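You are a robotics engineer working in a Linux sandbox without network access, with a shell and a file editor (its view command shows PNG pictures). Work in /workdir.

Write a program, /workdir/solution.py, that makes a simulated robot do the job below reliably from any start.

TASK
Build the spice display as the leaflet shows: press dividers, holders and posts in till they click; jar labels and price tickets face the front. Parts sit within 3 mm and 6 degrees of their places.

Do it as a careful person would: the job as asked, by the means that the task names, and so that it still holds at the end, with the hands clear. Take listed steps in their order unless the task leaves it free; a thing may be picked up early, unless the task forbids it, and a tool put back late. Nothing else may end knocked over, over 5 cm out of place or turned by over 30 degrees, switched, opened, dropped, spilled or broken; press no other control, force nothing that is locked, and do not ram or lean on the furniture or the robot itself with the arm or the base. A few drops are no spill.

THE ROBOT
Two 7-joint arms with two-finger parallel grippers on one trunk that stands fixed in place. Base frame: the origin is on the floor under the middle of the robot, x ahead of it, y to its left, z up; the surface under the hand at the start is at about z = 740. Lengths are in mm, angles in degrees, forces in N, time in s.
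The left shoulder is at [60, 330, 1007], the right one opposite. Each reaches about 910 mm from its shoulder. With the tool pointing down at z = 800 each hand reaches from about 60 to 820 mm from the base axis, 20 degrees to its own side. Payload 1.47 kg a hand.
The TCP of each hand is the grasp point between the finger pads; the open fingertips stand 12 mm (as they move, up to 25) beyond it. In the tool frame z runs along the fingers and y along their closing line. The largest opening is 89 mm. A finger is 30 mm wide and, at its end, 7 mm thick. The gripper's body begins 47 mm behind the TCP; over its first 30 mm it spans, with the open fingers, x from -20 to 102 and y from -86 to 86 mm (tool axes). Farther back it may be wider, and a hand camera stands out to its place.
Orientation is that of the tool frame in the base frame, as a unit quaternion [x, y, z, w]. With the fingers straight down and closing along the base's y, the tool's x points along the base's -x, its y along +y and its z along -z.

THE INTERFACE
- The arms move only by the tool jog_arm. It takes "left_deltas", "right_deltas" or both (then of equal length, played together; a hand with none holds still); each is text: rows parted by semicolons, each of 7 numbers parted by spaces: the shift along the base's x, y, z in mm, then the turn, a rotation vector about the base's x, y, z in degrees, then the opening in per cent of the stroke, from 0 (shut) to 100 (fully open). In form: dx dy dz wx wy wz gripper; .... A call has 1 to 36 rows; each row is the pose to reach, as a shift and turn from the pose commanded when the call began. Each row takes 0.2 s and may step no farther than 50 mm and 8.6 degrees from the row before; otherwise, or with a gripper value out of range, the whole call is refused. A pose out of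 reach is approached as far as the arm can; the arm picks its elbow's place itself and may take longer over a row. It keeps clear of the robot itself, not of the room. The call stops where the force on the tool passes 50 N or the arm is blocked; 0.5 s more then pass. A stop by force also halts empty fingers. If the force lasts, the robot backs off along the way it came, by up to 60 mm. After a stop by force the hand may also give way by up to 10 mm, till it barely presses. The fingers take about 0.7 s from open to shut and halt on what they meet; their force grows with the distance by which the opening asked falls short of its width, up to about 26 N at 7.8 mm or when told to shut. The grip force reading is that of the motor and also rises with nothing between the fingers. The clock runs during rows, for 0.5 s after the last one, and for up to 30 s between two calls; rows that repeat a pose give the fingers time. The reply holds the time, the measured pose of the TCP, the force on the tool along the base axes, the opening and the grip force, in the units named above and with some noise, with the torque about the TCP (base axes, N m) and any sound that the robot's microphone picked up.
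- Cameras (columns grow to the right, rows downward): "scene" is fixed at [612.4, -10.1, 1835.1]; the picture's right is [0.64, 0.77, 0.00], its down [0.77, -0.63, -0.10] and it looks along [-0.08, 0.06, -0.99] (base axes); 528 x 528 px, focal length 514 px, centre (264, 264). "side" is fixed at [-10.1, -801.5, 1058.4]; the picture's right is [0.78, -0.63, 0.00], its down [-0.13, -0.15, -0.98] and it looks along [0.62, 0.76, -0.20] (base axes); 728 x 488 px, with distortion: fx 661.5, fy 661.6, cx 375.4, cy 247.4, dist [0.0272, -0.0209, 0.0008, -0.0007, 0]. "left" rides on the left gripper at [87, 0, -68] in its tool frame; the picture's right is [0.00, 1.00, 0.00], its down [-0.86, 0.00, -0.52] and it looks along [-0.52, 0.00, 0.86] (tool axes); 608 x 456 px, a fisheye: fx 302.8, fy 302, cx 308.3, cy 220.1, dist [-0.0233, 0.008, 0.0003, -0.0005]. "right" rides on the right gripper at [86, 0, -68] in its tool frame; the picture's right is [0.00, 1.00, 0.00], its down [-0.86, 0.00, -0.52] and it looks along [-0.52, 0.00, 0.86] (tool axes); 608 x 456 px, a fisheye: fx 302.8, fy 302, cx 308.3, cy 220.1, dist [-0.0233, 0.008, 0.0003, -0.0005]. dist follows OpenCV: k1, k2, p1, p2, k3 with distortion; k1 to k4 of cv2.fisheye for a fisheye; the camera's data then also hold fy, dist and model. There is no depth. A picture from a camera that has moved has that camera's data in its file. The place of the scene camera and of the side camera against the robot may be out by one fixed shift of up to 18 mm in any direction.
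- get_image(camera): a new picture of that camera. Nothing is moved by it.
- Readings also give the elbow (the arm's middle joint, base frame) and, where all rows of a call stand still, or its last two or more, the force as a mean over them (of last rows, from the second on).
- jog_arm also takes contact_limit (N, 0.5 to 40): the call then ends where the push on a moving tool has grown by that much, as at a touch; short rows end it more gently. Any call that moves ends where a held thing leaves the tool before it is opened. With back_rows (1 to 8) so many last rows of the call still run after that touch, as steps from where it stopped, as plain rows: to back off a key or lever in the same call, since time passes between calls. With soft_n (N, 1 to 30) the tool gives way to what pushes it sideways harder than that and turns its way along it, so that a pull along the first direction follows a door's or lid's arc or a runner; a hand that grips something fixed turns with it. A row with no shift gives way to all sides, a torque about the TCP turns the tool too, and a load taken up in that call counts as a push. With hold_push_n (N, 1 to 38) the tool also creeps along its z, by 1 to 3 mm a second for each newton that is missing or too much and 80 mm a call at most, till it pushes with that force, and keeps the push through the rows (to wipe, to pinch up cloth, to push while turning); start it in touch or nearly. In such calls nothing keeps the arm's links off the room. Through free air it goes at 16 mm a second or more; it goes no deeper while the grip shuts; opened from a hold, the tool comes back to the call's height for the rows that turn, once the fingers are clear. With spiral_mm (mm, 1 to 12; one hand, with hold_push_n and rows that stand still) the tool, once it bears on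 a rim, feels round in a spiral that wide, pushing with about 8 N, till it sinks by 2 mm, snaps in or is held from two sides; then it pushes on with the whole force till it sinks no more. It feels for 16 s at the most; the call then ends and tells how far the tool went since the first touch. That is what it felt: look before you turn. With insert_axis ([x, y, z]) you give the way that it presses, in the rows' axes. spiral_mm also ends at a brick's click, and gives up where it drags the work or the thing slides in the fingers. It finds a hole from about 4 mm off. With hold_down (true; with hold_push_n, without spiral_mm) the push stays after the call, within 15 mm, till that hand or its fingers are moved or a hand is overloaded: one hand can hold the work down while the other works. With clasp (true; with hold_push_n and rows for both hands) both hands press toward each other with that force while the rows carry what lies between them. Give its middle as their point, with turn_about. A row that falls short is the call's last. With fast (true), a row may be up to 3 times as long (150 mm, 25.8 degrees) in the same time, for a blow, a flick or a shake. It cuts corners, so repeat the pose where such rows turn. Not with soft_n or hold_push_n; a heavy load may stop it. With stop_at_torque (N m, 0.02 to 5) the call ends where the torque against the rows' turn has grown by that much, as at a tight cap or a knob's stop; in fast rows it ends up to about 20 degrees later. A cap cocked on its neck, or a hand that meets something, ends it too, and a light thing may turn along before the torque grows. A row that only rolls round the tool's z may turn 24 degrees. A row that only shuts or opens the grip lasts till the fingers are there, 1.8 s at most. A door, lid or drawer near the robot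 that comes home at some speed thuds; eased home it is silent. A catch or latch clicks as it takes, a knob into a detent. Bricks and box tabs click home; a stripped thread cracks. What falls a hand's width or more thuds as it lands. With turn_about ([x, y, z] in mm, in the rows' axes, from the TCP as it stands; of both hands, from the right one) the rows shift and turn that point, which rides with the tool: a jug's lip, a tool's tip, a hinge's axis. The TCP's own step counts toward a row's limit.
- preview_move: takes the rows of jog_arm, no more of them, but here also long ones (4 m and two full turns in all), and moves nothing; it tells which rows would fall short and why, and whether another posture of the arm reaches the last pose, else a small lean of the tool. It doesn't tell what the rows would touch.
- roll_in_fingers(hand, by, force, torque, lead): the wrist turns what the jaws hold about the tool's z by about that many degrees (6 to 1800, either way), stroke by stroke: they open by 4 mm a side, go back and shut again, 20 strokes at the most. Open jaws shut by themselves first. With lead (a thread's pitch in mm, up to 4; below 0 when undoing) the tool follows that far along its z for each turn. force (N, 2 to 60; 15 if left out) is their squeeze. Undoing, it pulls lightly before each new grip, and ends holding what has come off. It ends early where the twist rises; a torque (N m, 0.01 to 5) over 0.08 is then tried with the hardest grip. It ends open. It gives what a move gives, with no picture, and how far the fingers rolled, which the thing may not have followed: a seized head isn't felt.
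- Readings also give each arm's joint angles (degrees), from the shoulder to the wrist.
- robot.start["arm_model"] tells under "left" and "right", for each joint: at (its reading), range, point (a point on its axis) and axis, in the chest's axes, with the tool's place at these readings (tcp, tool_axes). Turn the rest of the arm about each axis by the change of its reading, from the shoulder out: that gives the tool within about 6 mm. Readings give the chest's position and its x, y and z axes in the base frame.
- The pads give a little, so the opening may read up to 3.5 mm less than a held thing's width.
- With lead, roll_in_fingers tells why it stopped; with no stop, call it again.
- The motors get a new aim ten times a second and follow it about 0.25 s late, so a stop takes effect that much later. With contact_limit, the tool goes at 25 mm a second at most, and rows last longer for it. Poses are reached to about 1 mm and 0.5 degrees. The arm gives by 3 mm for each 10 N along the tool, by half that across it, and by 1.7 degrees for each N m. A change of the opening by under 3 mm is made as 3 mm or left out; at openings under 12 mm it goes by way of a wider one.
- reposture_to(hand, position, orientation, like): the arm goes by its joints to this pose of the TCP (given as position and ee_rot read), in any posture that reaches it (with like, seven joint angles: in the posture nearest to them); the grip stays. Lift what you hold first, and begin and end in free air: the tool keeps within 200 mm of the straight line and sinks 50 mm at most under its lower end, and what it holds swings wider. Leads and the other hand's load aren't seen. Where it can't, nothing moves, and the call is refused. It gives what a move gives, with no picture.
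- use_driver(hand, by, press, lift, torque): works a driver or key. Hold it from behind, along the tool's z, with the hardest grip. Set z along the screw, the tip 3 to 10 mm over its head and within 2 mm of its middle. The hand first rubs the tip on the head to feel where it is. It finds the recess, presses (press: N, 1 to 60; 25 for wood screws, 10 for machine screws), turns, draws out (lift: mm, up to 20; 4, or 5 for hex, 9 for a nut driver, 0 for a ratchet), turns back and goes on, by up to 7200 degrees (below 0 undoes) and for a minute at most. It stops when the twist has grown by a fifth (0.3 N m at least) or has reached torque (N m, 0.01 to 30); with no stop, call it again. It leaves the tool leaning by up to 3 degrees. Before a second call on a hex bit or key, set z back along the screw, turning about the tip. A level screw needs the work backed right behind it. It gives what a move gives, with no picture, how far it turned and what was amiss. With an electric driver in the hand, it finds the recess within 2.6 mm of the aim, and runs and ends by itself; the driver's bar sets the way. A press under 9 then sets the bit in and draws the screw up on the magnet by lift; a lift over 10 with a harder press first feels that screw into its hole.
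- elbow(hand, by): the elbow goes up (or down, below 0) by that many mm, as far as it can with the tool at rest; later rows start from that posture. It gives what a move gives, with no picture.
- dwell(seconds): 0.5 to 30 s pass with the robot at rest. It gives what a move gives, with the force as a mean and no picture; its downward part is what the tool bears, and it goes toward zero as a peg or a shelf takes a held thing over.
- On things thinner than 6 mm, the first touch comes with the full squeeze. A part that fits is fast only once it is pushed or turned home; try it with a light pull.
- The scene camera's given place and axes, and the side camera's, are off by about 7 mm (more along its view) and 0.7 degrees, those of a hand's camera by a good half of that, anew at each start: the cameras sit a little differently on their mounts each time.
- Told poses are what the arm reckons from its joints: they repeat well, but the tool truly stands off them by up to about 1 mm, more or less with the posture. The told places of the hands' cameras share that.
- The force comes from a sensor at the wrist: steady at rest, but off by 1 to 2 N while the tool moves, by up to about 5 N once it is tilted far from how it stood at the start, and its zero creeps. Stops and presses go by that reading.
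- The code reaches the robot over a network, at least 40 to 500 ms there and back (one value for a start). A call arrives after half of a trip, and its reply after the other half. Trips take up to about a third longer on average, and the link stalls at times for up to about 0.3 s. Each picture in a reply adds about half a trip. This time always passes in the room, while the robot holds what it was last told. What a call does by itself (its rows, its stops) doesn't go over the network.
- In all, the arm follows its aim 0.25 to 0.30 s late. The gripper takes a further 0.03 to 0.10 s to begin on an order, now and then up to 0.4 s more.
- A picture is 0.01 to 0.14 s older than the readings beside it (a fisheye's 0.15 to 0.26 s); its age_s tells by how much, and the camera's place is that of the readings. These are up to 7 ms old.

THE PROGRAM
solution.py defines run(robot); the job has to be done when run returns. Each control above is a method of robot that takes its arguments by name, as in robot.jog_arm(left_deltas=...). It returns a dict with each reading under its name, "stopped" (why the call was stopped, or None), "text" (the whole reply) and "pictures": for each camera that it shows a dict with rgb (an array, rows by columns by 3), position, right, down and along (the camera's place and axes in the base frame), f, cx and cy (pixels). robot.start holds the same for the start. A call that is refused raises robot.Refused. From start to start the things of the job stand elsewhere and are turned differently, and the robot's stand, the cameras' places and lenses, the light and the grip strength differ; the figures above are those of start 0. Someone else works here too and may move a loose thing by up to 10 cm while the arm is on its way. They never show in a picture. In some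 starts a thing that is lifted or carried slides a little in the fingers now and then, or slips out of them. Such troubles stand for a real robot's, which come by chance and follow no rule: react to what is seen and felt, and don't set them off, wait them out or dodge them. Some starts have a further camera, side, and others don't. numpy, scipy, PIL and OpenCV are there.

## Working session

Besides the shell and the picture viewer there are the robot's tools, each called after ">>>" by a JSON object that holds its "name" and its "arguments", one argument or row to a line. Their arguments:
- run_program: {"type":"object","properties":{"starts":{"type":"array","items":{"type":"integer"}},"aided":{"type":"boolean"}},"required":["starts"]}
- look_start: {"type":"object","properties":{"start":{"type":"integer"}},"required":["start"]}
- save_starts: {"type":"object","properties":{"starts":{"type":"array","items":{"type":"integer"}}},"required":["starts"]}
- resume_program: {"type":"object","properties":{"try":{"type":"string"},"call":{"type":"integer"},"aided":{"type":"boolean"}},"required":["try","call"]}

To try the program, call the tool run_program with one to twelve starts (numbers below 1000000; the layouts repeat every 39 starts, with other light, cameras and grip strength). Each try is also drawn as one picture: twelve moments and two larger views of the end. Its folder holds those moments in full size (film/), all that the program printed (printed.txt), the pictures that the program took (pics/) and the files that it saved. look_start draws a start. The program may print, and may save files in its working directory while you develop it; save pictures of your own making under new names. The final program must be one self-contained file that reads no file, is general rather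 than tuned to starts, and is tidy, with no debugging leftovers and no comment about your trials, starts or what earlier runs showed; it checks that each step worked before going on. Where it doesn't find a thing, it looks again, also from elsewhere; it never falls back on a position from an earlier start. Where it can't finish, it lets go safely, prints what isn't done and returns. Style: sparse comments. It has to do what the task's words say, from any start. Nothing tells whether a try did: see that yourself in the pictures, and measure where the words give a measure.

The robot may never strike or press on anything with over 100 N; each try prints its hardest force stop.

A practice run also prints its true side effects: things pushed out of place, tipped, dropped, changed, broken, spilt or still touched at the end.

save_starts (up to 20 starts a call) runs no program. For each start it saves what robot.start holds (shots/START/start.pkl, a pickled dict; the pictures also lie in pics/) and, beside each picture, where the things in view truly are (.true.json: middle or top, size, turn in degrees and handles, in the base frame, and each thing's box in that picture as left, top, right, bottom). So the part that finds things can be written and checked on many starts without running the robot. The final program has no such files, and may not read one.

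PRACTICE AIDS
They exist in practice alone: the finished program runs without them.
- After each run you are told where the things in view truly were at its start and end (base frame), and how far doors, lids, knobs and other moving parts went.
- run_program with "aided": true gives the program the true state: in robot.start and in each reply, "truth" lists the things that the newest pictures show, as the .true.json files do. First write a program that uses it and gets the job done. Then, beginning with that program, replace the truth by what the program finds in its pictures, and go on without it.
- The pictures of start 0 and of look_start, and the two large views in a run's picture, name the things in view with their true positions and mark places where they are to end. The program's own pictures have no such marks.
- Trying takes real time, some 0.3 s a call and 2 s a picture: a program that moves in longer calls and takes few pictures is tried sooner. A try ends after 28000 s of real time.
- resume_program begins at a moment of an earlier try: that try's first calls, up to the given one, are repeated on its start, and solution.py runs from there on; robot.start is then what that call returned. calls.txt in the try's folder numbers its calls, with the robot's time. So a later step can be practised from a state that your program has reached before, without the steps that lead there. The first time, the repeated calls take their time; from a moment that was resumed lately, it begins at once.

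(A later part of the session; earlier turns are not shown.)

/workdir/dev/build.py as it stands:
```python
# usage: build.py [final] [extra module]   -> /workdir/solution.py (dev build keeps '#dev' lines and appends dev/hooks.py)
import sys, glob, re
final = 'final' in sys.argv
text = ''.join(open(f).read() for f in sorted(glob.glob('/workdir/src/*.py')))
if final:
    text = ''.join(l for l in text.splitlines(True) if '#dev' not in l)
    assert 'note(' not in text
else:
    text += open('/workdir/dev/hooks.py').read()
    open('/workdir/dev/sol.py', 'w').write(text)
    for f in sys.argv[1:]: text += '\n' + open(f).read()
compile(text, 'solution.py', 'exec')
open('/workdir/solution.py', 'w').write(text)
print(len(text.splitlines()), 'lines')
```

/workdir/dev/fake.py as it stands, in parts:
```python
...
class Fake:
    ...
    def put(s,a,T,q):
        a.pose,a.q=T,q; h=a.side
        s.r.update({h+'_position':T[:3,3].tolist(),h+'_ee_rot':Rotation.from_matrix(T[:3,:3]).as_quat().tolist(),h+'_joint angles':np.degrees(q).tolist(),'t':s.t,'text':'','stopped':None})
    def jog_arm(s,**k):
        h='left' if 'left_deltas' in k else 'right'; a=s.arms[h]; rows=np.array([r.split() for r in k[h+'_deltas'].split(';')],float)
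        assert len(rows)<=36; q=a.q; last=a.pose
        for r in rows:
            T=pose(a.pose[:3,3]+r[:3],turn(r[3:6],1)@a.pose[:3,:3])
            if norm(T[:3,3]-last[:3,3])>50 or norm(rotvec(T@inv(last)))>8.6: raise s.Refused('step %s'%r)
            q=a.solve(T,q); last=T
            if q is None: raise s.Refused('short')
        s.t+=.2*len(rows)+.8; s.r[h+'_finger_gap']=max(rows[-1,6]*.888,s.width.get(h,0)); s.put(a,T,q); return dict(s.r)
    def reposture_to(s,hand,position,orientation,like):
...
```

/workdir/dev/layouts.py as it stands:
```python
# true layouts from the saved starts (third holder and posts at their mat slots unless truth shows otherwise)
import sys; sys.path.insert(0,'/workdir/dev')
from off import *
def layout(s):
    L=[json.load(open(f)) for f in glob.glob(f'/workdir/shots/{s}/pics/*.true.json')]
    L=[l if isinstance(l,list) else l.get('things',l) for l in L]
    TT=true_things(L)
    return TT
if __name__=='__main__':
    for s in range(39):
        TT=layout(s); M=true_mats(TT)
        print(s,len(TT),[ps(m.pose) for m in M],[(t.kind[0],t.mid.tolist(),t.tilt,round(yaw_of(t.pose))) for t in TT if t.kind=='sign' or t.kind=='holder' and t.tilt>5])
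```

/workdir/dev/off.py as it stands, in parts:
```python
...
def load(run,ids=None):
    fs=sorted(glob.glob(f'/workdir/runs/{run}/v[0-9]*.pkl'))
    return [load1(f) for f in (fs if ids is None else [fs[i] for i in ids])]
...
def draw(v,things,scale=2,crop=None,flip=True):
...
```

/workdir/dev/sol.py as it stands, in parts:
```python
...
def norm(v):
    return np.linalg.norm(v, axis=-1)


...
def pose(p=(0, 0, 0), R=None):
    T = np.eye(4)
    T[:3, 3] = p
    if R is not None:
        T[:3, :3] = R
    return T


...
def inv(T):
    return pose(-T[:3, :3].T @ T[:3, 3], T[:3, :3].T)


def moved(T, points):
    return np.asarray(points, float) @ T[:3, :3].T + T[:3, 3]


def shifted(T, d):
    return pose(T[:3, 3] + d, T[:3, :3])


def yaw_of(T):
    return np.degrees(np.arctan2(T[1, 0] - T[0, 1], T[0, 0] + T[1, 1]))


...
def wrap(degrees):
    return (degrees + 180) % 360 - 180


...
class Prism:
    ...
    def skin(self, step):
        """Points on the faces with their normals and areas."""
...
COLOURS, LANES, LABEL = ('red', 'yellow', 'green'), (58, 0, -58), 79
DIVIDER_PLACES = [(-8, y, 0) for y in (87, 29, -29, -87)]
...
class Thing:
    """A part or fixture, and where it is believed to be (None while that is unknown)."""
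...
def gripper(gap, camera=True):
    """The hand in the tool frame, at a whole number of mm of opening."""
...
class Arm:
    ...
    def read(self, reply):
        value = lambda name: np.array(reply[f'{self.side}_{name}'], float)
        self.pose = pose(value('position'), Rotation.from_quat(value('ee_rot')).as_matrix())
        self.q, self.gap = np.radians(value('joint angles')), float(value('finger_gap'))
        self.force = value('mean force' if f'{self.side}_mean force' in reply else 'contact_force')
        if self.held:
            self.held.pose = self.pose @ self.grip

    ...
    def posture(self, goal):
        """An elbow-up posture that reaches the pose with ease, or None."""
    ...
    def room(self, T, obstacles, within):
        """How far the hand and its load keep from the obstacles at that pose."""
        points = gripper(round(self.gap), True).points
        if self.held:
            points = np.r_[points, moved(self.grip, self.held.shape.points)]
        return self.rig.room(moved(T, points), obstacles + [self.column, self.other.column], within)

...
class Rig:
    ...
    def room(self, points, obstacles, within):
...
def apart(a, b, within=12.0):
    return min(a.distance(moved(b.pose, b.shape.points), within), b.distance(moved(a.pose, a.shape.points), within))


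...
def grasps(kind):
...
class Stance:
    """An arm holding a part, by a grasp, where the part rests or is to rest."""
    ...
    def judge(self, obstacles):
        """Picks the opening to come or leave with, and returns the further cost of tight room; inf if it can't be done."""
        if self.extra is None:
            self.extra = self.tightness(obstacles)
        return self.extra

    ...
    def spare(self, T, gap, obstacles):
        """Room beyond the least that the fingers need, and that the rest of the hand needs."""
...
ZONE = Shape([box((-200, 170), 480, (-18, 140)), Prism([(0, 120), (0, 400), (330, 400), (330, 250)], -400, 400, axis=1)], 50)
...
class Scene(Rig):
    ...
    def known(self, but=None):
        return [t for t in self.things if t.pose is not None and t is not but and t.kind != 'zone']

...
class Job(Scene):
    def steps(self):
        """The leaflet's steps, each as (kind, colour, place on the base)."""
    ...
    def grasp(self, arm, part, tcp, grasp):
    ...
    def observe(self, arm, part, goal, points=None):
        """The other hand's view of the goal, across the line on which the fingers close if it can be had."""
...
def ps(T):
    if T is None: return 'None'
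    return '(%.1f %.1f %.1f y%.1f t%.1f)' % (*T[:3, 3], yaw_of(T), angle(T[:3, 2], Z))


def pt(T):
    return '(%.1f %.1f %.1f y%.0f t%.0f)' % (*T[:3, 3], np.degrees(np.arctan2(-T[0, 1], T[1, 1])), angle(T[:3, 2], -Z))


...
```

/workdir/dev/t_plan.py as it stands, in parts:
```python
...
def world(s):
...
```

>>> {"name": "run_program", "arguments": {
  "starts": [13,0,9,22,17,2]
}}

```text
start 13: the program ran to its end; ended at 63 s after 49 calls; force stops 0; side effects: none; picture: runs/011_start13/film.png
truly, at the start (base frame, mm): header sign middle [664.0, -240.0, 779.0], turned -90.0 degrees; red price ticket middle [498.0, 280.0, 770.0], turned -90.0 degrees; chilli flake jar middle [698.0, 360.0, 794.0], turned -76.0 degrees; chilli flake jar middle [598.0, 440.0, 794.0], turned -112.0 degrees; yellow price ticket middle [498.0, 440.0, 770.0], turned -90.0 degrees; five spice jar middle [698.0, 280.0, 794.0], turned -82.0 degrees; five spice jar middle [598.0, 360.0, 794.0], turned -65.0 degrees; green price ticket middle [498.0, 360.0, 770.0], turned -90.0 degrees; green pepper jar middle [698.0, 440.0, 794.0], turned -100.0 degrees; green pepper jar middle [598.0, 280.0, 794.0], turned -107.0 degrees; lane divider middle [518.0, -162.0, 768.0], turned -90.0 degrees; lane divider middle [518.0, -214.0, 768.0], turned -90.0 degrees; lane divider middle [518.0, -266.0, 768.0], turned -90.0 degrees; lane divider middle [518.0, -318.0, 768.0], turned -90.0 degrees; ticket holder middle [613.0, -158.0, 758.0], turned -90.0 degrees; ticket holder middle [613.0, -240.0, 758.0], turned -90.0 degrees
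truly, at the end (base frame, mm): header sign middle [664.0, -240.0, 779.0], turned -90.0 degrees; red price ticket middle [498.0, 280.0, 770.0], turned -90.0 degrees; chilli flake jar middle [698.0, 360.0, 794.0], turned -76.0 degrees; chilli flake jar middle [598.0, 440.0, 794.0], turned -112.0 degrees; yellow price ticket middle [498.0, 440.0, 770.0], turned -90.0 degrees; five spice jar middle [698.0, 280.0, 794.0], turned -82.0 degrees; five spice jar middle [598.0, 360.0, 794.0], turned -65.0 degrees; green price ticket middle [498.0, 360.0, 770.0], turned -90.0 degrees; green pepper jar middle [698.0, 440.0, 794.0], turned -100.0 degrees; green pepper jar middle [598.0, 280.0, 794.0], turned -107.0 degrees; lane divider middle [518.0, -162.0, 768.0], turned -90.0 degrees; lane divider middle [518.0, -214.0, 768.0], turned -90.0 degrees; lane divider middle [518.0, -266.0, 768.0], turned -90.0 degrees; lane divider middle [518.0, -318.0, 768.0], turned -90.0 degrees; ticket holder middle [613.0, -158.0, 758.0], turned -90.0 degrees; ticket holder middle [613.0, -240.0, 758.0], turned -90.0 degrees

start 0: the program ran to its end; ended at 75 s after 49 calls; force stops 0; side effects: none; picture: runs/011_start0/film.png
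truly, at the start (base frame, mm): header sign middle [614.0, -290.0, 779.0], turned -90.0 degrees; red price ticket middle [448.0, 230.0, 770.0], turned -90.0 degrees; chilli flake jar middle [648.0, 310.0, 794.0], turned -76.0 degrees; chilli flake jar middle [548.0, 390.0, 794.0], turned -112.0 degrees; yellow price ticket middle [448.0, 390.0, 770.0], turned -90.0 degrees; five spice jar middle [648.0, 230.0, 794.0], turned -82.0 degrees; five spice jar middle [548.0, 310.0, 794.0], turned -65.0 degrees; green price ticket middle [448.0, 310.0, 770.0], turned -90.0 degrees; green pepper jar middle [648.0, 390.0, 794.0], turned -100.0 degrees; green pepper jar middle [548.0, 230.0, 794.0], turned -107.0 degrees; lane divider middle [468.0, -212.0, 768.0], turned -90.0 degrees; lane divider middle [468.0, -264.0, 768.0], turned -90.0 degrees; lane divider middle [468.0, -316.0, 768.0], turned -90.0 degrees; lane divider middle [468.0, -368.0, 768.0], turned -90.0 degrees; ticket holder middle [563.0, -208.0, 758.0], turned -90.0 degrees; ticket holder middle [563.0, -290.0, 758.0], turned -90.0 degrees
truly, at the end (base frame, mm): header sign middle [614.0, -290.0, 779.0], turned -90.0 degrees; red price ticket middle [448.0, 230.0, 770.0], turned -90.0 degrees; chilli flake jar middle [648.0, 310.0, 794.0], turned -76.0 degrees; chilli flake jar middle [548.0, 390.0, 794.0], turned -112.0 degrees; yellow price ticket middle [448.0, 390.0, 770.0], turned -90.0 degrees; five spice jar middle [648.0, 230.0, 794.0], turned -82.0 degrees; five spice jar middle [548.0, 310.0, 794.0], turned -65.0 degrees; green price ticket middle [448.0, 310.0, 770.0], turned -90.0 degrees; green pepper jar middle [648.0, 390.0, 794.0], turned -100.0 degrees; green pepper jar middle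 [548.0, 230.0, 794.0], turned -107.0 degrees; lane divider middle [468.0, -212.0, 768.0], turned -90.0 degrees; lane divider middle [468.0, -264.0, 768.0], turned -90.0 degrees; lane divider middle [468.0, -316.0, 768.0], turned -90.0 degrees; lane divider middle [468.0, -368.0, 768.0], turned -90.0 degrees; ticket holder middle [563.0, -208.0, 758.0], turned -90.0 degrees; ticket holder middle [563.0, -290.0, 758.0], turned -90.0 degrees

start 9: the program ran to its end; ended at 56 s after 49 calls; force stops 0; side effects: none; picture: runs/011_start9/film.png
truly, at the start (base frame, mm): header sign middle [664.0, -140.0, 779.0], turned -90.0 degrees; red price ticket middle [498.0, 380.0, 770.0], turned -90.0 degrees; chilli flake jar middle [698.0, 460.0, 794.0], turned -76.0 degrees; chilli flake jar middle [598.0, 540.0, 794.0], turned -112.0 degrees; yellow price ticket middle [498.0, 540.0, 770.0], turned -90.0 degrees; five spice jar middle [717.0, 383.0, 794.0], turned 91.0 degrees; five spice jar middle [598.0, 460.0, 794.0], turned -65.0 degrees; green price ticket middle [498.0, 460.0, 770.0], turned -90.0 degrees; green pepper jar middle [698.0, 540.0, 794.0], turned -100.0 degrees; green pepper jar middle [598.0, 380.0, 794.0], turned -107.0 degrees; lane divider middle [518.0, -62.0, 768.0], turned -90.0 degrees; lane divider middle [518.0, -114.0, 768.0], turned -90.0 degrees; lane divider middle [518.0, -166.0, 768.0], turned -90.0 degrees; lane divider middle [518.0, -218.0, 768.0], turned -90.0 degrees; ticket holder middle [613.0, -58.0, 758.0], turned -90.0 degrees; ticket holder middle [613.0, -140.0, 758.0], turned -90.0 degrees
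truly, at the end (base frame, mm): header sign middle [664.0, -140.0, 779.0], turned -90.0 degrees; red price ticket middle [498.0, 380.0, 770.0], turned -90.0 degrees; chilli flake jar middle [698.0, 460.0, 794.0], turned -76.0 degrees; chilli flake jar middle [598.0, 540.0, 794.0], turned -112.0 degrees; yellow price ticket middle [498.0, 540.0, 770.0], turned -90.0 degrees; five spice jar middle [717.0, 383.0, 794.0], turned 91.0 degrees; five spice jar middle [598.0, 460.0, 794.0], turned -65.0 degrees; green price ticket middle [498.0, 460.0, 770.0], turned -90.0 degrees; green pepper jar middle [698.0, 540.0, 794.0], turned -100.0 degrees; green pepper jar middle [598.0, 380.0, 794.0], turned -107.0 degrees; lane divider middle [518.0, -62.0, 768.0], turned -90.0 degrees; lane divider middle [518.0, -114.0, 768.0], turned -90.0 degrees; lane divider middle [518.0, -166.0, 768.0], turned -90.0 degrees; lane divider middle [518.0, -218.0, 768.0], turned -90.0 degrees; ticket holder middle [613.0, -58.0, 758.0], turned -90.0 degrees; ticket holder middle [613.0, -140.0, 758.0], turned -90.0 degrees

start 22: the program ran to its end; ended at 64 s after 49 calls; force stops 0; side effects: none; picture: runs/011_start22/film.png
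truly, at the start (base frame, mm): header sign middle [564.0, -290.0, 779.0], turned -90.0 degrees; red price ticket middle [398.0, 230.0, 770.0], turned -90.0 degrees; chilli flake jar middle [598.0, 310.0, 794.0], turned -76.0 degrees; chilli flake jar middle [498.0, 390.0, 794.0], turned -112.0 degrees; yellow price ticket middle [398.0, 390.0, 770.0], turned -90.0 degrees; five spice jar middle [598.0, 230.0, 794.0], turned -82.0 degrees; five spice jar middle [498.0, 310.0, 794.0], turned -65.0 degrees; green price ticket middle [398.0, 310.0, 770.0], turned -90.0 degrees; green pepper jar middle [598.0, 390.0, 794.0], turned -100.0 degrees; green pepper jar middle [498.0, 230.0, 794.0], turned -107.0 degrees; lane divider middle [418.0, -212.0, 768.0], turned -90.0 degrees; lane divider middle [418.0, -264.0, 768.0], turned -90.0 degrees; lane divider middle [418.0, -316.0, 768.0], turned -90.0 degrees; lane divider middle [418.0, -368.0, 768.0], turned -90.0 degrees; ticket holder middle [513.0, -208.0, 758.0], turned -90.0 degrees; ticket holder middle [513.0, -290.0, 758.0], turned -90.0 degrees
truly, at the end (base frame, mm): header sign middle [564.0, -290.0, 779.0], turned -90.0 degrees; red price ticket middle [398.0, 230.0, 770.0], turned -90.0 degrees; chilli flake jar middle [598.0, 310.0, 794.0], turned -76.0 degrees; chilli flake jar middle [498.0, 390.0, 794.0], turned -112.0 degrees; yellow price ticket middle [398.0, 390.0, 770.0], turned -90.0 degrees; five spice jar middle [598.0, 230.0, 794.0], turned -82.0 degrees; five spice jar middle [498.0, 310.0, 794.0], turned -65.0 degrees; green price ticket middle [398.0, 310.0, 770.0], turned -90.0 degrees; green pepper jar middle [598.0, 390.0, 794.0], turned -100.0 degrees; green pepper jar middle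 [498.0, 230.0, 794.0], turned -107.0 degrees; lane divider middle [418.0, -212.0, 768.0], turned -90.0 degrees; lane divider middle [418.0, -264.0, 768.0], turned -90.0 degrees; lane divider middle [418.0, -316.0, 768.0], turned -90.0 degrees; lane divider middle [418.0, -368.0, 768.0], turned -90.0 degrees; ticket holder middle [513.0, -208.0, 758.0], turned -90.0 degrees; ticket holder middle [513.0, -290.0, 758.0], turned -90.0 degrees

start 17: the program ran to its end; ended at 69 s after 49 calls; force stops 0; side effects: none; picture: runs/011_start17/film.png
truly, at the start (base frame, mm): header sign middle [614.0, -290.0, 779.0], turned -90.0 degrees; red price ticket middle [454.0, 228.0, 770.0], turned -87.0 degrees; chilli flake jar middle [649.0, 320.0, 794.0], turned -73.0 degrees; chilli flake jar middle [544.0, 394.0, 794.0], turned -109.0 degrees; yellow price ticket middle [445.0, 388.0, 770.0], turned -87.0 degrees; five spice jar middle [653.0, 240.0, 794.0], turned -79.0 degrees; five spice jar middle [549.0, 314.0, 794.0], turned -62.0 degrees; green price ticket middle [449.0, 308.0, 770.0], turned -87.0 degrees; green pepper jar middle [644.0, 400.0, 794.0], turned -97.0 degrees; green pepper jar middle [553.0, 234.0, 794.0], turned -104.0 degrees; lane divider middle [468.0, -212.0, 768.0], turned -90.0 degrees; lane divider middle [468.0, -264.0, 768.0], turned -90.0 degrees; lane divider middle [468.0, -316.0, 768.0], turned -90.0 degrees; lane divider middle [468.0, -368.0, 768.0], turned -90.0 degrees; ticket holder middle [563.0, -208.0, 758.0], turned -90.0 degrees; ticket holder middle [563.0, -290.0, 758.0], turned -90.0 degrees
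truly, at the end (base frame, mm): header sign middle [614.0, -290.0, 779.0], turned -90.0 degrees; red price ticket middle [454.0, 228.0, 770.0], turned -87.0 degrees; chilli flake jar middle [649.0, 320.0, 794.0], turned -73.0 degrees; chilli flake jar middle [544.0, 394.0, 794.0], turned -109.0 degrees; yellow price ticket middle [445.0, 388.0, 770.0], turned -87.0 degrees; five spice jar middle [653.0, 240.0, 794.0], turned -79.0 degrees; five spice jar middle [549.0, 314.0, 794.0], turned -62.0 degrees; green price ticket middle [449.0, 308.0, 770.0], turned -87.0 degrees; green pepper jar middle [644.0, 400.0, 794.0], turned -97.0 degrees; green pepper jar middle [553.0, 234.0, 794.0], turned -104.0 degrees; lane divider middle [468.0, -212.0, 768.0], turned -90.0 degrees; lane divider middle [468.0, -264.0, 768.0], turned -90.0 degrees; lane divider middle [468.0, -316.0, 768.0], turned -90.0 degrees; lane divider middle [468.0, -368.0, 768.0], turned -90.0 degrees; ticket holder middle [563.0, -208.0, 758.0], turned -90.0 degrees; ticket holder middle [563.0, -290.0, 758.0], turned -90.0 degrees

start 2: the program ran to its end; ended at 60 s after 49 calls; force stops 0; side effects: none; picture: runs/011_start2/film.png
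truly, at the start (base frame, mm): header sign middle [694.0, -336.0, 779.0], turned 90.0 degrees; red price ticket middle [539.0, 179.0, 770.0], turned -88.0 degrees; chilli flake jar middle [736.0, 265.0, 794.0], turned -74.0 degrees; chilli flake jar middle [634.0, 342.0, 794.0], turned -110.0 degrees; yellow price ticket middle [534.0, 339.0, 770.0], turned -88.0 degrees; five spice jar middle [739.0, 185.0, 794.0], turned -80.0 degrees; five spice jar middle [636.0, 262.0, 794.0], turned -63.0 degrees; green price ticket middle [536.0, 259.0, 770.0], turned -88.0 degrees; green pepper jar middle [734.0, 344.0, 794.0], turned -98.0 degrees; green pepper jar middle [639.0, 182.0, 794.0], turned -105.0 degrees; lane divider middle [568.0, -262.0, 768.0], turned -90.0 degrees; lane divider middle [568.0, -314.0, 768.0], turned -90.0 degrees; lane divider middle [568.0, -366.0, 768.0], turned -90.0 degrees; lane divider middle [568.0, -418.0, 768.0], turned -90.0 degrees; ticket holder middle [703.0, -196.0, 746.0], turned 15.0 degrees; ticket holder middle [663.0, -340.0, 758.0], turned -90.0 degrees
truly, at the end (base frame, mm): header sign middle [694.0, -336.0, 779.0], turned 90.0 degrees; red price ticket middle [539.0, 179.0, 770.0], turned -88.0 degrees; chilli flake jar middle [736.0, 265.0, 794.0], turned -74.0 degrees; chilli flake jar middle [634.0, 342.0, 794.0], turned -110.0 degrees; yellow price ticket middle [534.0, 339.0, 770.0], turned -88.0 degrees; five spice jar middle [739.0, 185.0, 794.0], turned -80.0 degrees; five spice jar middle [636.0, 262.0, 794.0], turned -63.0 degrees; green price ticket middle [536.0, 259.0, 770.0], turned -88.0 degrees; green pepper jar middle [734.0, 344.0, 794.0], turned -98.0 degrees; green pepper jar middle [639.0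, 182.0, 794.0], turned -105.0 degrees; lane divider middle [568.0, -262.0, 768.0], turned -90.0 degrees; lane divider middle [568.0, -314.0, 768.0], turned -90.0 degrees; lane divider middle [568.0, -366.0, 768.0], turned -90.0 degrees; lane divider middle [568.0, -418.0, 768.0], turned -90.0 degrees; ticket holder middle [703.0, -196.0, 746.0], turned 15.0 degrees; ticket holder middle [663.0, -340.0, 758.0], turned -90.0 degrees
```

```bash
cd /workdir; grep -h "^start\|^end\|^cpu\|^pic" runs/011*/log.txt; cut -c1-140 runs/011_start13/log.txt
```

```text
start 1798172679.5124593 2 3631
pic w2.33
pic w2.06
cpu 0.7552046775817871 0.7549403210000001
end 1798172752.2219033 72.70944452285767
start 1798172680.6214652 2 3643
pic w2.83
pic w1.90
cpu 0.5586323738098145 0.5584067079999999
end 1798172746.310828 65.68936324119568
start 1798172722.581414 2 3667
pic w2.83
pic w2.24
cpu 0.6349644660949707 0.634907698
end 1798172794.0611331 71.47971963882446
start 1798172679.734367 2 3635
pic w2.82
pic w1.93
cpu 0.5965390205383301 0.5958784149999999
end 1798172743.9121249 64.17775821685791
start 1798172718.237075 2 3659
pic w2.71
pic w1.78
cpu 0.47384190559387207 0.47380781999999994
end 1798172784.9725058 66.73543095588684
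start 1798172681.5425942 2 3651
pic w2.62
pic w1.96
cpu 0.44827938079833984 0.44767810799999996
end 1798172740.825611 59.28301739692688
start 1798172680.6214652 2 3643
go t2.9 w2.96 [600. -20. 930.] [ 0.2 -0.2  0.2] [0. 0. 0.] [61.1, 40.2, -46.0, 78.0, 28.9, 73.9, -166.0]
dwell t4.0 w1.12 [ 0.1 -0.3  0.2]
dwell t6.7 w2.17 [ 0.1 -0.3  0.2]
zero t7.6 w1.46 [600. -20. 930.] [ 0.1 -0.3  0.2] [0. 0. 0.] [61.1, 40.1, -46.0, 78.0, 28.9, 73.9, -166.0]
zero t8.5 w0.76 [600. -20. 930.] [ 0.1 -0.3  0.2] [0. 0. 0.] [61.1, 40.1, -46.0, 78.0, 28.9, 73.9, -166.0]
zero t9.4 w0.82 [600. -20. 930.] [ 0.1 -0.3  0.2] [0. 0. 0.] [61.1, 40.1, -46.0, 78.0, 28.9, 73.9, -166.0]
x+ t10.3 w0.85 [600.3 -20.  930. ] [-0.2 -0.3  0.2] [0. 0. 0.] [61.1, 40.1, -46.0, 78.0, 28.9, 73.9, -166.0]
x+ t11.3 w0.97 [600.6 -20.  930. ] [0.3 0.2 0.2] [0. 0. 0.] [60.8, 40.3, -45.9, 77.7, 29.0, 74.0, -166.0]
x+ t12.2 w0.93 [600.9 -20.  930. ] [-0.1  0.1  0.2] [0. 0. 0.] [60.9, 40.3, -45.9, 77.7, 28.9, 74.0, -166.0]
x+ t13.1 w1.50 [601.2 -20.  930. ] [-0.3  0.1  0.2] [0. 0. 0.] [60.9, 40.3, -45.9, 77.7, 29.0, 74.0, -166.0]
x+ t14.1 w0.83 [601.5 -20.  930. ] [0.4 0.  0. ] [0. 0. 0.] [60.6, 40.5, -45.8, 77.3, 29.0, 74.1, -166.1]
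x+ t15.0 w0.84 [601.8 -20.  930. ] [ 0.1 -0.1  0.1] [0. 0. 0.] [60.6, 40.5, -45.8, 77.4, 29.0, 74.1, -166.1]
x+ t15.9 w0.90 [602.1 -20.  930. ] [-0.2 -0.1  0. ] [0. 0. 0.] [60.6, 40.5, -45.8, 77.4, 29.0, 74.1, -166.1]
x+ t16.8 w0.96 [602.4 -20.  930. ] [-0.5 -0.1  0. ] [0. 0. 0.] [60.6, 40.5, -45.8, 77.4, 29.0, 74.1, -166.1]
x+ t17.7 w0.82 [602.7 -20.  930. ] [ 0.2  0.1 -0.1] [0. 0. 0.] [60.4, 40.7, -45.7, 77.1, 29.0, 74.2, -166.1]
x+ t18.6 w1.72 [603. -20. 930.] [-0.1  0.1  0.1] [0. 0. 0.] [60.4, 40.7, -45.7, 77.1, 29.0, 74.2, -166.1]
x- t19.5 w0.94 [602.7 -20.  930. ] [0.2 0.1 0. ] [0. 0. 0.] [60.4, 40.7, -45.7, 77.1, 29.0, 74.2, -166.1]
x- t20.4 w0.75 [602.4 -20.  930. ] [0.5 0.1 0. ] [0. 0. 0.] [60.4, 40.7, -45.7, 77.1, 29.0, 74.2, -166.1]
x- t21.3 w0.74 [602.1 -20.  930. ] [-0.2 -0.1  0.3] [ 0.   -0.11  0.  ] [60.6, 40.4, -45.8, 77.4, 28.9, 74.1, -166.1]
x- t22.2 w0.82 [601.8 -20.  930. ] [ 0.  -0.1  0.1] [0. 0. 0.] [60.6, 40.5, -45.8, 77.4, 29.0, 74.1, -166.1]
x- t23.1 w0.86 [601.5 -20.  930. ] [ 0.3 -0.1  0.1] [0. 0. 0.] [60.6, 40.5, -45.8, 77.4, 29.0, 74.1, -166.1]
x- t24.0 w1.29 [601.2 -20.  930. ] [ 0.6 -0.1  0.1] [0. 0. 0.] [60.6, 40.5, -45.8, 77.4, 29.0, 74.1, -166.1]
x- t24.9 w0.98 [600.9 -20.  930. ] [ 0.  -0.2  0.2] [0. 0. 0.] [60.8, 40.2, -45.8, 77.7, 28.9, 73.9, -166.0]
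x- t25.9 w0.68 [600.6 -20.  930. ] [ 0.3 -0.2  0.2] [0. 0. 0.] [60.8, 40.3, -45.8, 77.7, 28.9, 73.9, -166.0]
x- t26.8 w0.91 [600.3 -20.  930. ] [ 0.6 -0.2  0.2] [0. 0. 0.] [60.8, 40.3, -45.8, 77.7, 28.9, 73.9, -166.0]
x- t27.7 w0.80 [600. -20. 930.] [ 0.  -0.5  0.2] [0. 0. 0.] [61.0, 40.0, -45.9, 78.1, 28.8, 73.8, -166.0]
y+ t28.6 w0.93 [600.  -19.5 930. ] [-0.2  0.1  0.3] [0. 0. 0.] [61.0, 40.1, -45.8, 77.9, 28.8, 73.9, -165.9]
y+ t29.5 w1.41 [600. -19. 930.] [-0.2 -0.6  0.2] [0. 0. 0.] [61.0, 40.1, -45.8, 77.9, 28.8, 73.8, -165.9]
y+ t30.4 w0.83 [600.  -18.5 930. ] [-0.2  0.   0.4] [0. 0. 0.] [61.0, 40.2, -45.8, 77.8, 28.8, 73.9, -165.8]
y+ t31.3 w0.68 [600. -18. 930.] [-0.2 -0.7  0.3] [0. 0. 0.] [61.0, 40.2, -45.8, 77.8, 28.8, 73.9, -165.8]
y+ t32.2 w0.83 [600.  -17.5 930. ] [0.4 0.  0. ] [0. 0. 0.] [60.8, 40.5, -45.6, 77.3, 28.9, 74.1, -165.7]
y+ t33.1 w0.78 [600. -17. 930.] [ 0.6 -0.4  0.1] [0. 0. 0.] [60.8, 40.4, -45.6, 77.3, 28.9, 74.1, -165.7]
y- t34.0 w0.64 [600.  -17.5 930. ] [0.6 0.1 0.1] [0. 0. 0.] [60.8, 40.4, -45.6, 77.3, 28.9, 74.1, -165.7]
y- t34.9 w1.35 [600. -18. 930.] [-0.3 -0.5  0.2] [ 0.   -0.11  0.  ] [61.0, 40.2, -45.7, 77.8, 28.7, 73.9, -165.8]
y- t35.9 w0.91 [600.  -18.5 930. ] [-0.3  0.   0.1] [0. 0. 0.] [61.0, 40.2, -45.7, 77.8, 28.7, 73.9, -165.8]
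y- t36.8 w0.92 [600. -19. 930.] [-0.1 -0.7  0.1] [0. 0. 0.] [60.9, 40.1, -45.7, 78.0, 28.7, 73.8, -165.9]
y- t37.7 w0.96 [600.  -19.5 930. ] [-0.2  0.   0.1] [0. 0. 0.] [60.9, 40.1, -45.7, 77.9, 28.7, 73.8, -165.9]
y- t38.6 w1.03 [600. -20. 930.] [-0.1 -0.6  0. ] [0. 0. 0.] [60.9, 40.0, -45.7, 78.1, 28.7, 73.8, -166.0]
z1 t39.5 w1.15 [600. -20. 922.] [ 0.1 -0.7  0.1] [0. 0. 0.] [60.9, 40.3, -45.3, 78.9, 28.8, 72.7, -166.1]
z1 t40.4 w1.35 [600. -20. 930.] [ 0.3 -0.1  0.3] [-0.   -0.11 -0.11] [60.7, 39.9, -45.4, 78.0, 28.4, 73.6, -165.8]
z3 t41.8 w1.21 [600. -20. 922.] [ 0.1 -0.9  0.1] [0. 0. 0.] [61.6, 40.8, -46.7, 78.8, 29.9, 73.0, -166.6]
z3 t43.1 w0.91 [600. -20. 930.] [ 0.3 -0.1  0.4] [0. 0. 0.] [61.4, 40.4, -46.6, 77.9, 29.4, 74.1, -166.3]
z6 t45.0 w1.33 [600. -20. 922.] [ 0.2 -0.2  0.6] [0. 0. 0.] [61.4, 40.7, -46.3, 78.8, 29.5, 72.9, -166.5]
z6 t47.0 w2.09 [600. -20. 930.] [ 0.1 -0.5  0.1] [0. 0. 0.] [61.2, 40.2, -46.3, 78.0, 29.1, 73.9, -166.2]
feel t49.3 w2.09 [600. -20. 918.] [ 0.  -0.4 -0.3] [0. 0. 0.] [61.2, 40.7, -45.7, 79.3, 29.3, 72.2, -166.4]
feel t51.6 w1.89 [600. -20. 930.] [ 0.  -0.5  0. ] [0. 0. 0.] [60.9, 40.0, -45.7, 78.1, 28.7, 73.7, -166.0]
pic w2.83
pic w1.90
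cpu 0.5586323738098145 0.5584067079999999
dwell t63.3 w8.71 [ 0.  -0.5 -0.1]
end 1798172746.310828 65.68936324119568
```

```bash
cd /workdir
cat > dev/state.py <<'EOF'
# rebuild a Job (on the kinematic Fake) in the state of a recorded view
from off import *
def job_at(run,i,start=0):
    v=load(run,[i])[0]; fk=Fake(start); job=Job(fk)
    job.things=[]; job.parts=[]
    for k,c,T,p in v.things:
        if k=='zone': job.things.append(Thing('zone',None,shape=ZONE)); continue
        t=Thing(k,T,c); t.placed=p; job.things.append(t)
        if k=='base': job.base=t
        elif 'mat' in k: job.mats[k]=t
        elif k!='leaflet': job.parts.append(t)
    job.table=v.table; job.lanes=list(COLOURS)
    for a,(T,q,gap,h) in zip(job.arms,v.arms):
        fk.put(fk.arms[a.side],T,q); fk.r[a.side+'_finger_gap']=gap; a.read(fk.r); a.aim=a.pose; a.opening=gap/.888
        if h is not None:
            a.held=job.things[h]; a.grip=inv(T)@a.held.pose; a.width=gap; fk.width[a.side]=gap
    return job,v
EOF
cd dev; python3 build.py; cat > /tmp/t.py <<'EOF'
import sys; sys.path.insert(0,'/workdir/dev')
from state import *
job,v=job_at('010_start13',22); L,R=job.arms; part=R.held; goal=job.base.pose@pose(DIVIDER_PLACES[0])
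low = part.shape.skin[part.shape.skin[:, 2] < 25]
pts=moved(part.pose, low[::9, :3] * (0, 0, 1) - 3 * Z)
print(pts[:3], ps(part.pose))
for p in (pts,None):
    t=time.time(); print(job.observe(R,part,goal,p), pt(L.pose), time.time()-t)
EOF
python3 /tmp/t.py
```

```text
1863 lines
[[609.65540642 146.79325194 778.95943527]
 [609.69405704 146.81084393 786.64740904]
 [609.64538079 146.78868873 776.96524179]] (609.7 146.8 780.0 y-0.3 t0.3)
None (597.2 423.3 937.8 y-90 t10) 0.6040678024291992
<sol.View object at 0x7f54c5c51090> (610.6 248.1 929.6 y-90 t27) 0.18375277519226074
```

```bash
cd /workdir/dev; cat > /tmp/t.py <<'EOF'
import sys; sys.path.insert(0,'/workdir/dev')
from state import *
job,v=job_at('010_start13',22); L,R=job.arms; part=R.held
a=draw(v,[part,job.base],3,(part.centre,130))
b=draw(v,[],3,(part.centre,130))
T,met,l=fit(part,[v],job.known(part),np.array([3,1,4,1.5,4,2]),R.pose[:3,:3]); print(ps(T),met,l, fit(part,[v],job.known(part),np.array([3,1,4,1.5,4,2])/20,R.pose[:3,:3])[1:])
part.pose=T
c=draw(v,[part],3,(part.centre,130))
cv2.imwrite('/workdir/view/a.png',np.hstack([x[:,200:-200] for x in (b,a,c)])[...,::-1])
EOF
python3 /tmp/t.py; sed -n 1,48p cam.py | grep -n "def " 
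```

```text
(615.1 146.9 778.9 y-0.2 t2.5) 0.7545724469836708 445.11696127236996 (np.float64(0.7473546533056353), np.float64(394.45877169565847))
4:    def __init__(s,pic,corr=None):
11:    def proj(s,P):
23:    def ray(s,uv):
32:    def onz(s,uv,z):
34:    def plane(s,o,a,b,w,h,res):
40:def shots(run): return pickle.load(open(f'/workdir/runs/{run}/shots.pkl','rb'))
41:def sheet(ims,out,cols=3,gam=0.7,labels=None):
```

View /workdir/view/a.png

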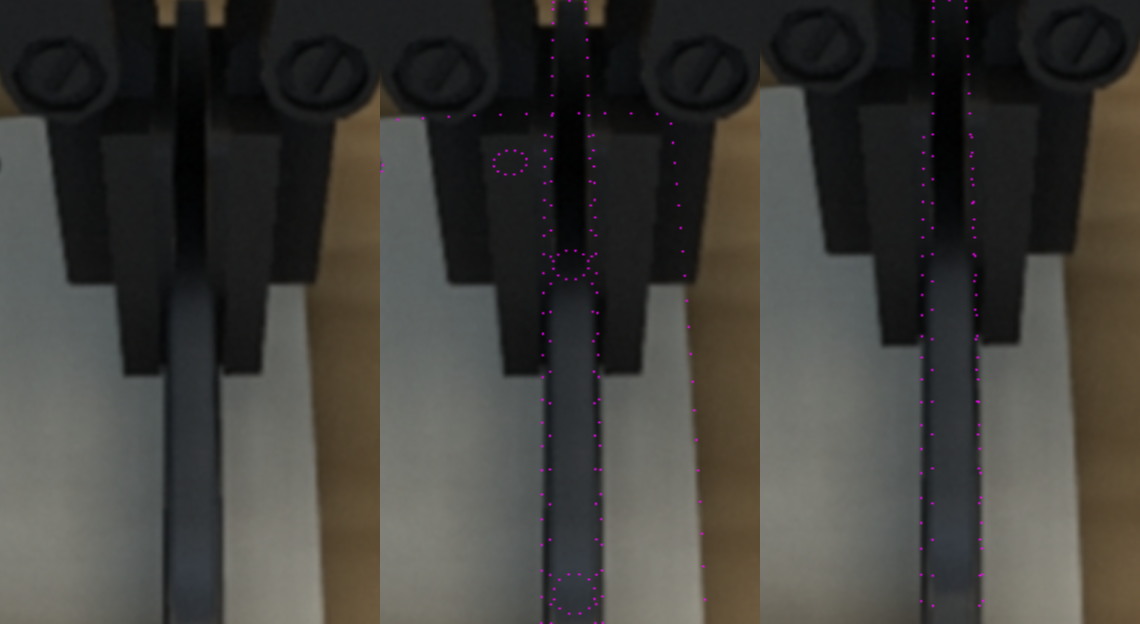

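```bash
cd /workdir/dev; cat > /tmp/t.py <<'EOF'
import sys; sys.path.insert(0,'/workdir/dev')
from t_plan import *
for s in range(39):
    job=world(s); TT=layout(s); M=job.mats['parts mat']; out=[]
    for p in job.parts:
        if p.kind=='holder' and p.pose[2,2]<.9 and any(norm(t.mid-p.centre)<1 for t in TT):
            c=moved(inv(M.pose),p.centre); near=min(((apart(p,t,60),t.kind) for t in job.known(p) if t.kind not in ('divider','post','holder') ))
            out.append('H(%.0f,%.0f z%.0f y%.0f t%.0f) %s %.0f'%(*c,wrap(yaw_of(p.pose)-yaw_of(M.pose)),[t.tilt for t in TT if norm(t.mid-p.centre)<1][0],near[1],near[0]))
    g=[t for t in TT if t.kind=='sign'][0]; c=moved(inv(M.pose),g.mid)
    if abs(c[0]-66)+abs(c[1])>3: out.append('S(%.0f,%.0f,%.0f y%.0f t%.0f)'%(*c,wrap(yaw_of(g.pose)-yaw_of(M.pose)),g.tilt))
    print(s,job.base.pose[:2,3].astype(int),*out)
EOF
python3 /tmp/t.py
```

```text
0 [568  10]
1 [618  60] H(91,-145 z-6 y72 t90) parts mat 3
2 [668 -40] H(55,144 z-6 y105 t90) parts mat 5 S(46,4,27 y-180 t0)
3 [618  60] H(113,150 z-6 y96 t90) parts mat 13 H(74,-142 z-6 y79 t90) parts mat 3
4 [518  60] S(56,71,27 y8 t0)
5 [618  10]
6 [568 160]
7 [568  60] S(71,54,27 y167 t0)
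8 [518 110]
9 [618 160]
10 [618  60] S(49,-139,25 y-179 t7)
11 [618 160]
12 [568 -40]
13 [618  60]
14 [618  60] H(59,-151 z-6 y-86 t90) parts mat 15
15 [618  60]
16 [568  10]
17 [568  10]
18 [568 -40] S(49,-14,27 y3 t0)
19 [618  60]
20 [568  10] S(75,-39,27 y3 t0)
21 [568 110] S(144,-164,-3 y113 t90)
22 [518  10]
23 [568  10] H(42,-150 z-6 y-104 t90) parts mat 10
24 [568  10]
25 [618 -40]
26 [468 -90] S(86,-138,15 y90 t0)
27 [518 160] S(75,-43,27 y-170 t0)
28 [618  10]
29 [568  10]
30 [568  10] H(40,-144 z-6 y87 t90) parts mat 8
31 [518 160] H(125,-148 z-6 y-95 t90) parts mat 12
32 [618 110]
33 [618  60] H(97,-149 z-6 y-104 t90) parts mat 9 S(105,3,27 y-73 t0)
34 [568 110] S(76,-70,27 y178 t0)
35 [618 110] S(71,-146,15 y-94 t0)
36 [618 110] S(123,20,27 y-84 t0)
37 [518  60] S(25,-143,15 y99 t0)
38 [568 110] S(48,-138,15 y-84 t0)
```

```bash
cd /workdir/dev; export OMP_NUM_THREADS=1 OPENBLAS_NUM_THREADS=1; (timeout 550 python3 t_plan.py 1 2 3 14 23 30 31 33 > /tmp/p1.txt &  timeout 550 python3 t_plan.py 21 26 27 35 36 37 9 10 > /tmp/p2.txt; wait); cat /tmp/p1.txt /tmp/p2.txt
```

```text
1 [618  60] d0.9R15/15 d0.5R0/0 d0.1R0/0 d0.1R0/0 p2.8R30/30 p0.7R15/15 h1.4R0/0 hNONE h8.0RL0/0 t0.2L0/0 t0.4L0/0 t0.3L0/0 j0.0L0/0 j0.2L0/0 j0.0L0/0 j0.3L0/0 j0.3L0/0 j2.0L0/0 s3.2R30/30 11s
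2 [668 -40] d0.8R15/15 d0.3R0/0 d0.1R0/0 d0.1R0/0 p2.8R30/30 p0.8R15/15 h6.4RL0/0 h6.6RL0/0 hNONE t0.1L0/0 t0.3L0/0 t0.5L0/0 j0.7L15/15 j1.3L15/15 j0.8L15/15 j0.3L0/0 j0.9L15/15 jNONE s6.7R45/45 27s
3 [618  60] d0.9R15/15 d0.5R0/0 d0.1R0/0 d0.1R0/0 p2.8R30/30 p0.7R15/15 h7.7RL0/0 hNONE h6.7RL0/0 t0.2L0/0 t0.4L0/0 t0.3L0/0 j0.0L0/0 j0.2L0/0 j0.0L0/0 j0.3L0/0 j0.3L0/0 j2.0L0/0 s3.2R30/30 10s
14 [618  60] d0.9R15/15 d0.5R0/0 d0.1R0/0 d0.1R0/0 p2.8R30/30 p0.7R15/15 h1.4R0/0 hNONE hNONE t0.2L0/0 t0.4L0/0 t0.3L0/0 j0.0L0/0 j0.2L0/0 j0.0L0/0 j0.3L0/0 j0.3L0/0 j2.0L0/0 s3.2R30/30 8s
23 [568  10] d0.1R0/0 d0.1R0/0 d0.2R0/0 d0.2R0/0 p0.7R15/15 p0.0R0/0 h1.5R0/0 hNONE h7.7RL0/0 t0.1L0/0 t0.3L0/0 t0.3L0/0 j0.1L0/0 j0.0L0/0 j0.0L0/0 j0.3L0/0 j0.2L0/0 j2.2L0/0 s0.9R15/15 10s
30 [568  10] d0.1R0/0 d0.1R0/0 d0.2R0/0 d0.2R0/0 p0.7R15/15 p0.0R0/0 h1.5R0/0 hNONE hNONE t0.1L0/0 t0.3L0/0 t0.2L0/0 j0.0L0/0 j0.2L0/0 j0.0L0/0 j0.3L0/0 j0.8L0/0 j2.0L0/0 s0.9R15/15 8s
31 [518 160] d0.8L0/0 d0.4R0/0 d0.1R0/0 d0.1R0/0 p1.5L15/15 p0.1R0/0 h1.4R0/0 hNONE h6.7RL0/0 t0.2L0/0 t0.5L0/0 t0.4L0/0 j0.0L0/0 j0.3L0/0 j0.1L0/0 j0.3L0/0 j0.6L0/0 j2.0L0/0 s1.9L0/0 10s
33 [618  60] d0.9R15/15 d0.5R0/0 d0.1R0/0 d0.1R0/0 p2.8R30/30 p0.7R15/15 h0.2R0/0 hNONE h8.0RL0/0 t0.2L0/0 t0.4L0/0 t0.3L0/0 j0.0L0/0 j0.2L0/0 j0.0L0/0 j0.3L0/0 j0.3L0/0 j2.0L0/0 s7.9RL0/30 12s
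21 [568 110] d0.9R15/15 d0.3R0/0 d0.1R0/0 d0.1R0/0 p2.8R30/30 p0.3R0/0 h0.2R0/0 h0.2R0/0 hNONE t0.2L0/0 t0.5L0/0 t0.4L0/0 j0.1L0/0 j0.1L0/0 j0.0L0/0 j0.3L0/0 j0.2L0/0 j2.0L0/0 s6.8RL0/15 11s
26 [468 -90] d0.2R0/0 d0.2R0/0 d0.2R0/0 d0.2R0/0 p0.0R0/0 p0.0R0/0 h0.3R0/0 h0.3R0/0 hNONE t0.0L0/0 t0.2L0/0 t0.1L0/0 j0.0L0/0 j0.4L0/0 j0.0L0/0 j0.3L0/0 j1.1L0/0 j2.0L0/0 s0.2R0/0 9s
27 [518 160] d0.8L0/0 d0.4R0/0 d0.1R0/0 d0.1R0/0 p1.5L15/15 p0.1R0/0 h0.2R0/0 h1.4R0/0 h6.4RL0/0 t0.3L0/0 t0.5L0/0 t0.5L0/0 j0.1L0/0 j0.2L0/0 j0.1L0/0 j0.3L0/0 j0.3L0/0 j2.0L0/0 s2.5R15/15 12s
35 [618 110] d1.3L0/0 d0.9R15/15 d0.4R0/0 d0.1R0/0 p3.1R30/30 p0.7R15/15 h0.6R0/0 h0.2R0/0 hNONE t0.2L0/0 t0.4L0/0 t0.3L0/0 j0.0L0/0 j0.2L0/0 j0.0L0/0 j0.3L0/0 j0.3L0/0 j2.0L0/0 sNONE 11s
36 [618 110] d1.5L0/0 d1.9R15/15 d0.4R0/0 d0.2R0/0 p3.0R30/30 p0.7R15/15 h0.7R0/0 h6.2RL0/0 hNONE t0.2L0/0 t0.4L0/0 t0.3L0/0 j0.0L0/0 j0.2L0/0 j0.0L0/0 j0.3L0/0 j0.3L0/0 j2.0L0/0 sNONE 24s
37 [518  60] d0.1R0/0 d0.1R0/0 d0.1R0/0 d0.2R0/0 p0.7R15/15 p0.0R0/0 h0.2R0/0 h0.2R0/0 h6.7RL0/0 t0.2L0/0 t0.4L0/0 t0.3L0/0 j0.1L0/0 j0.2L0/0 j0.0L0/0 j0.3L0/0 j0.3L0/0 j2.0L0/0 s0.3R0/0 10s
9 [618 160] d0.8L0/0 d1.3L0/0 d0.8R15/15 d0.3R0/0 p3.5L30/30 p1.0R15/15 h2.2L0/0 h1.8R0/0 h6.8RL0/0 t0.2L0/0 t0.4L0/0 t0.4L0/0 j0.0L0/0 j0.2L0/0 j0.0L0/0 j0.3L0/0 j0.3L0/0 jNONE s3.9L15/15 23s
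10 [618  60] d0.9R15/15 d0.5R0/0 d0.1R0/0 d0.1R0/0 p2.8R30/30 p0.7R15/15 h0.2R0/0 h0.2R0/0 hNONE t0.2L0/0 t0.4L0/0 t0.3L0/0 j0.0L0/0 j0.2L0/0 j0.0L0/0 j0.3L0/0 j0.3L0/0 j2.0L0/0 s3.4R30/30 8s
```

```bash
cd /workdir/dev; export OMP_NUM_THREADS=1 OPENBLAS_NUM_THREADS=1; cat > /tmp/t.py <<'EOF'
import sys; sys.path.insert(0,'/workdir/dev')
from t_plan import *
for s in (23,30,31,1):
    job=world(s); st=job.steps()
    for kind,c,place in st[:6]:
        p=next(p for p in job.parts if p.kind==kind and not p.placed); p.pose,p.placed=job.base.pose@pose(place),True
    part=[p for p in job.parts if p.kind=='holder' and p.pose[2,2]<.9][0]; obs=job.known(part); R=job.arms[1]
    picks=[Stance(R,g,part.pose,False) for g in grasps('holder') if part.pose[2,:3]@g.tcp[:3,2]<-.48 and abs(part.pose[2,:3]@g.tcp[:3,1])<.5]
    print(s,ps(part.pose),len(picks),[(t.kind,round(apart(Thing('holder',shifted(part.pose,10*Z)),t),1)) for t in obs if apart(part,t,30)<30])
    ok=[(round(p.cost+p.judge(obs),1),pt(p.tcp),p.gap,p.grasp.tcp[:3,3].round()) for p in picks if p.judge(obs)<9e9]; print(len(ok),sorted(ok,key=lambda o:o[0])[:3])
    for p in picks:
        if p.tilt<1 and abs(p.twist)<90: print('  ',pt(p.tcp),p.grasp.possible,round(p.spare(p.tcp,53,obs),1),R.posture(p.tcp) is not None,p.extra, round(job.room(moved(p.tcp,gripper(53).points),[],5),2))
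EOF
python3 /tmp/t.py
```

```text
23 (591.5 -434.2 746.0 y-104.0 t90.0) 90 [('holder', np.float64(-0.5)), ('parts mat', np.float64(9.8))]
0 []
   (589.0 -443.9 763.4 y-104 t0) True -4.3 True inf 2.19
   (587.3 -450.7 763.4 y-104 t0) True -4.4 True inf 2.19
   (590.7 -437.1 763.4 y-104 t0) True -4.4 True inf 2.19
   (585.6 -457.5 763.4 y-104 t0) True -4.4 True inf 2.19
   (592.4 -430.3 763.4 y-104 t0) True -1.0 True inf 2.19
30 (587.7 -440.0 746.0 y87.0 t90.0) 90 [('holder', np.float64(-1.1)), ('parts mat', np.float64(8.5))]
0 []
   (588.2 -430.0 763.4 y87 t0) True -4.5 True inf 2.19
   (588.6 -423.0 763.4 y87 t0) True -1.0 True inf 2.19
   (587.8 -437.0 763.4 y87 t0) True -4.1 True inf 2.19
   (588.9 -416.0 763.4 y87 t0) True -1.0 True inf 2.19
   (587.5 -444.0 763.4 y87 t0) True -4.0 True inf 2.19
31 (623.5 -282.0 746.0 y-95.0 t90.0) 90 [('holder', np.float64(-0.5)), ('parts mat', np.float64(11.8))]
0 []
   (622.7 -292.0 763.4 y-95 t0) True -4.3 True inf 2.19
   (622.0 -299.0 763.4 y-95 t0) True -4.3 True inf 2.19
   (623.3 -285.0 763.4 y-95 t0) True -3.8 True inf 2.19
   (621.4 -305.9 763.4 y-95 t0) True -4.3 True inf 2.19
   (623.9 -278.0 763.4 y-95 t0) True -1.0 True inf 2.19
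1 (687.1 -390.7 746.0 y72.0 t90.0) 90 [('holder', np.float64(-1.5)), ('parts mat', np.float64(3.2))]
0 []
   (690.2 -381.2 763.4 y-108 t0) True -1.0 True inf 2.19
   (692.4 -374.5 763.4 y-108 t0) True -1.0 True inf 2.19
   (688.1 -387.9 763.4 y-108 t0) True -1.0 True inf 2.19
   (694.6 -367.9 763.4 y-108 t0) True -1.0 True inf 2.19
   (685.9 -394.5 763.4 y-108 t0) True -3.9 True inf 2.19
```

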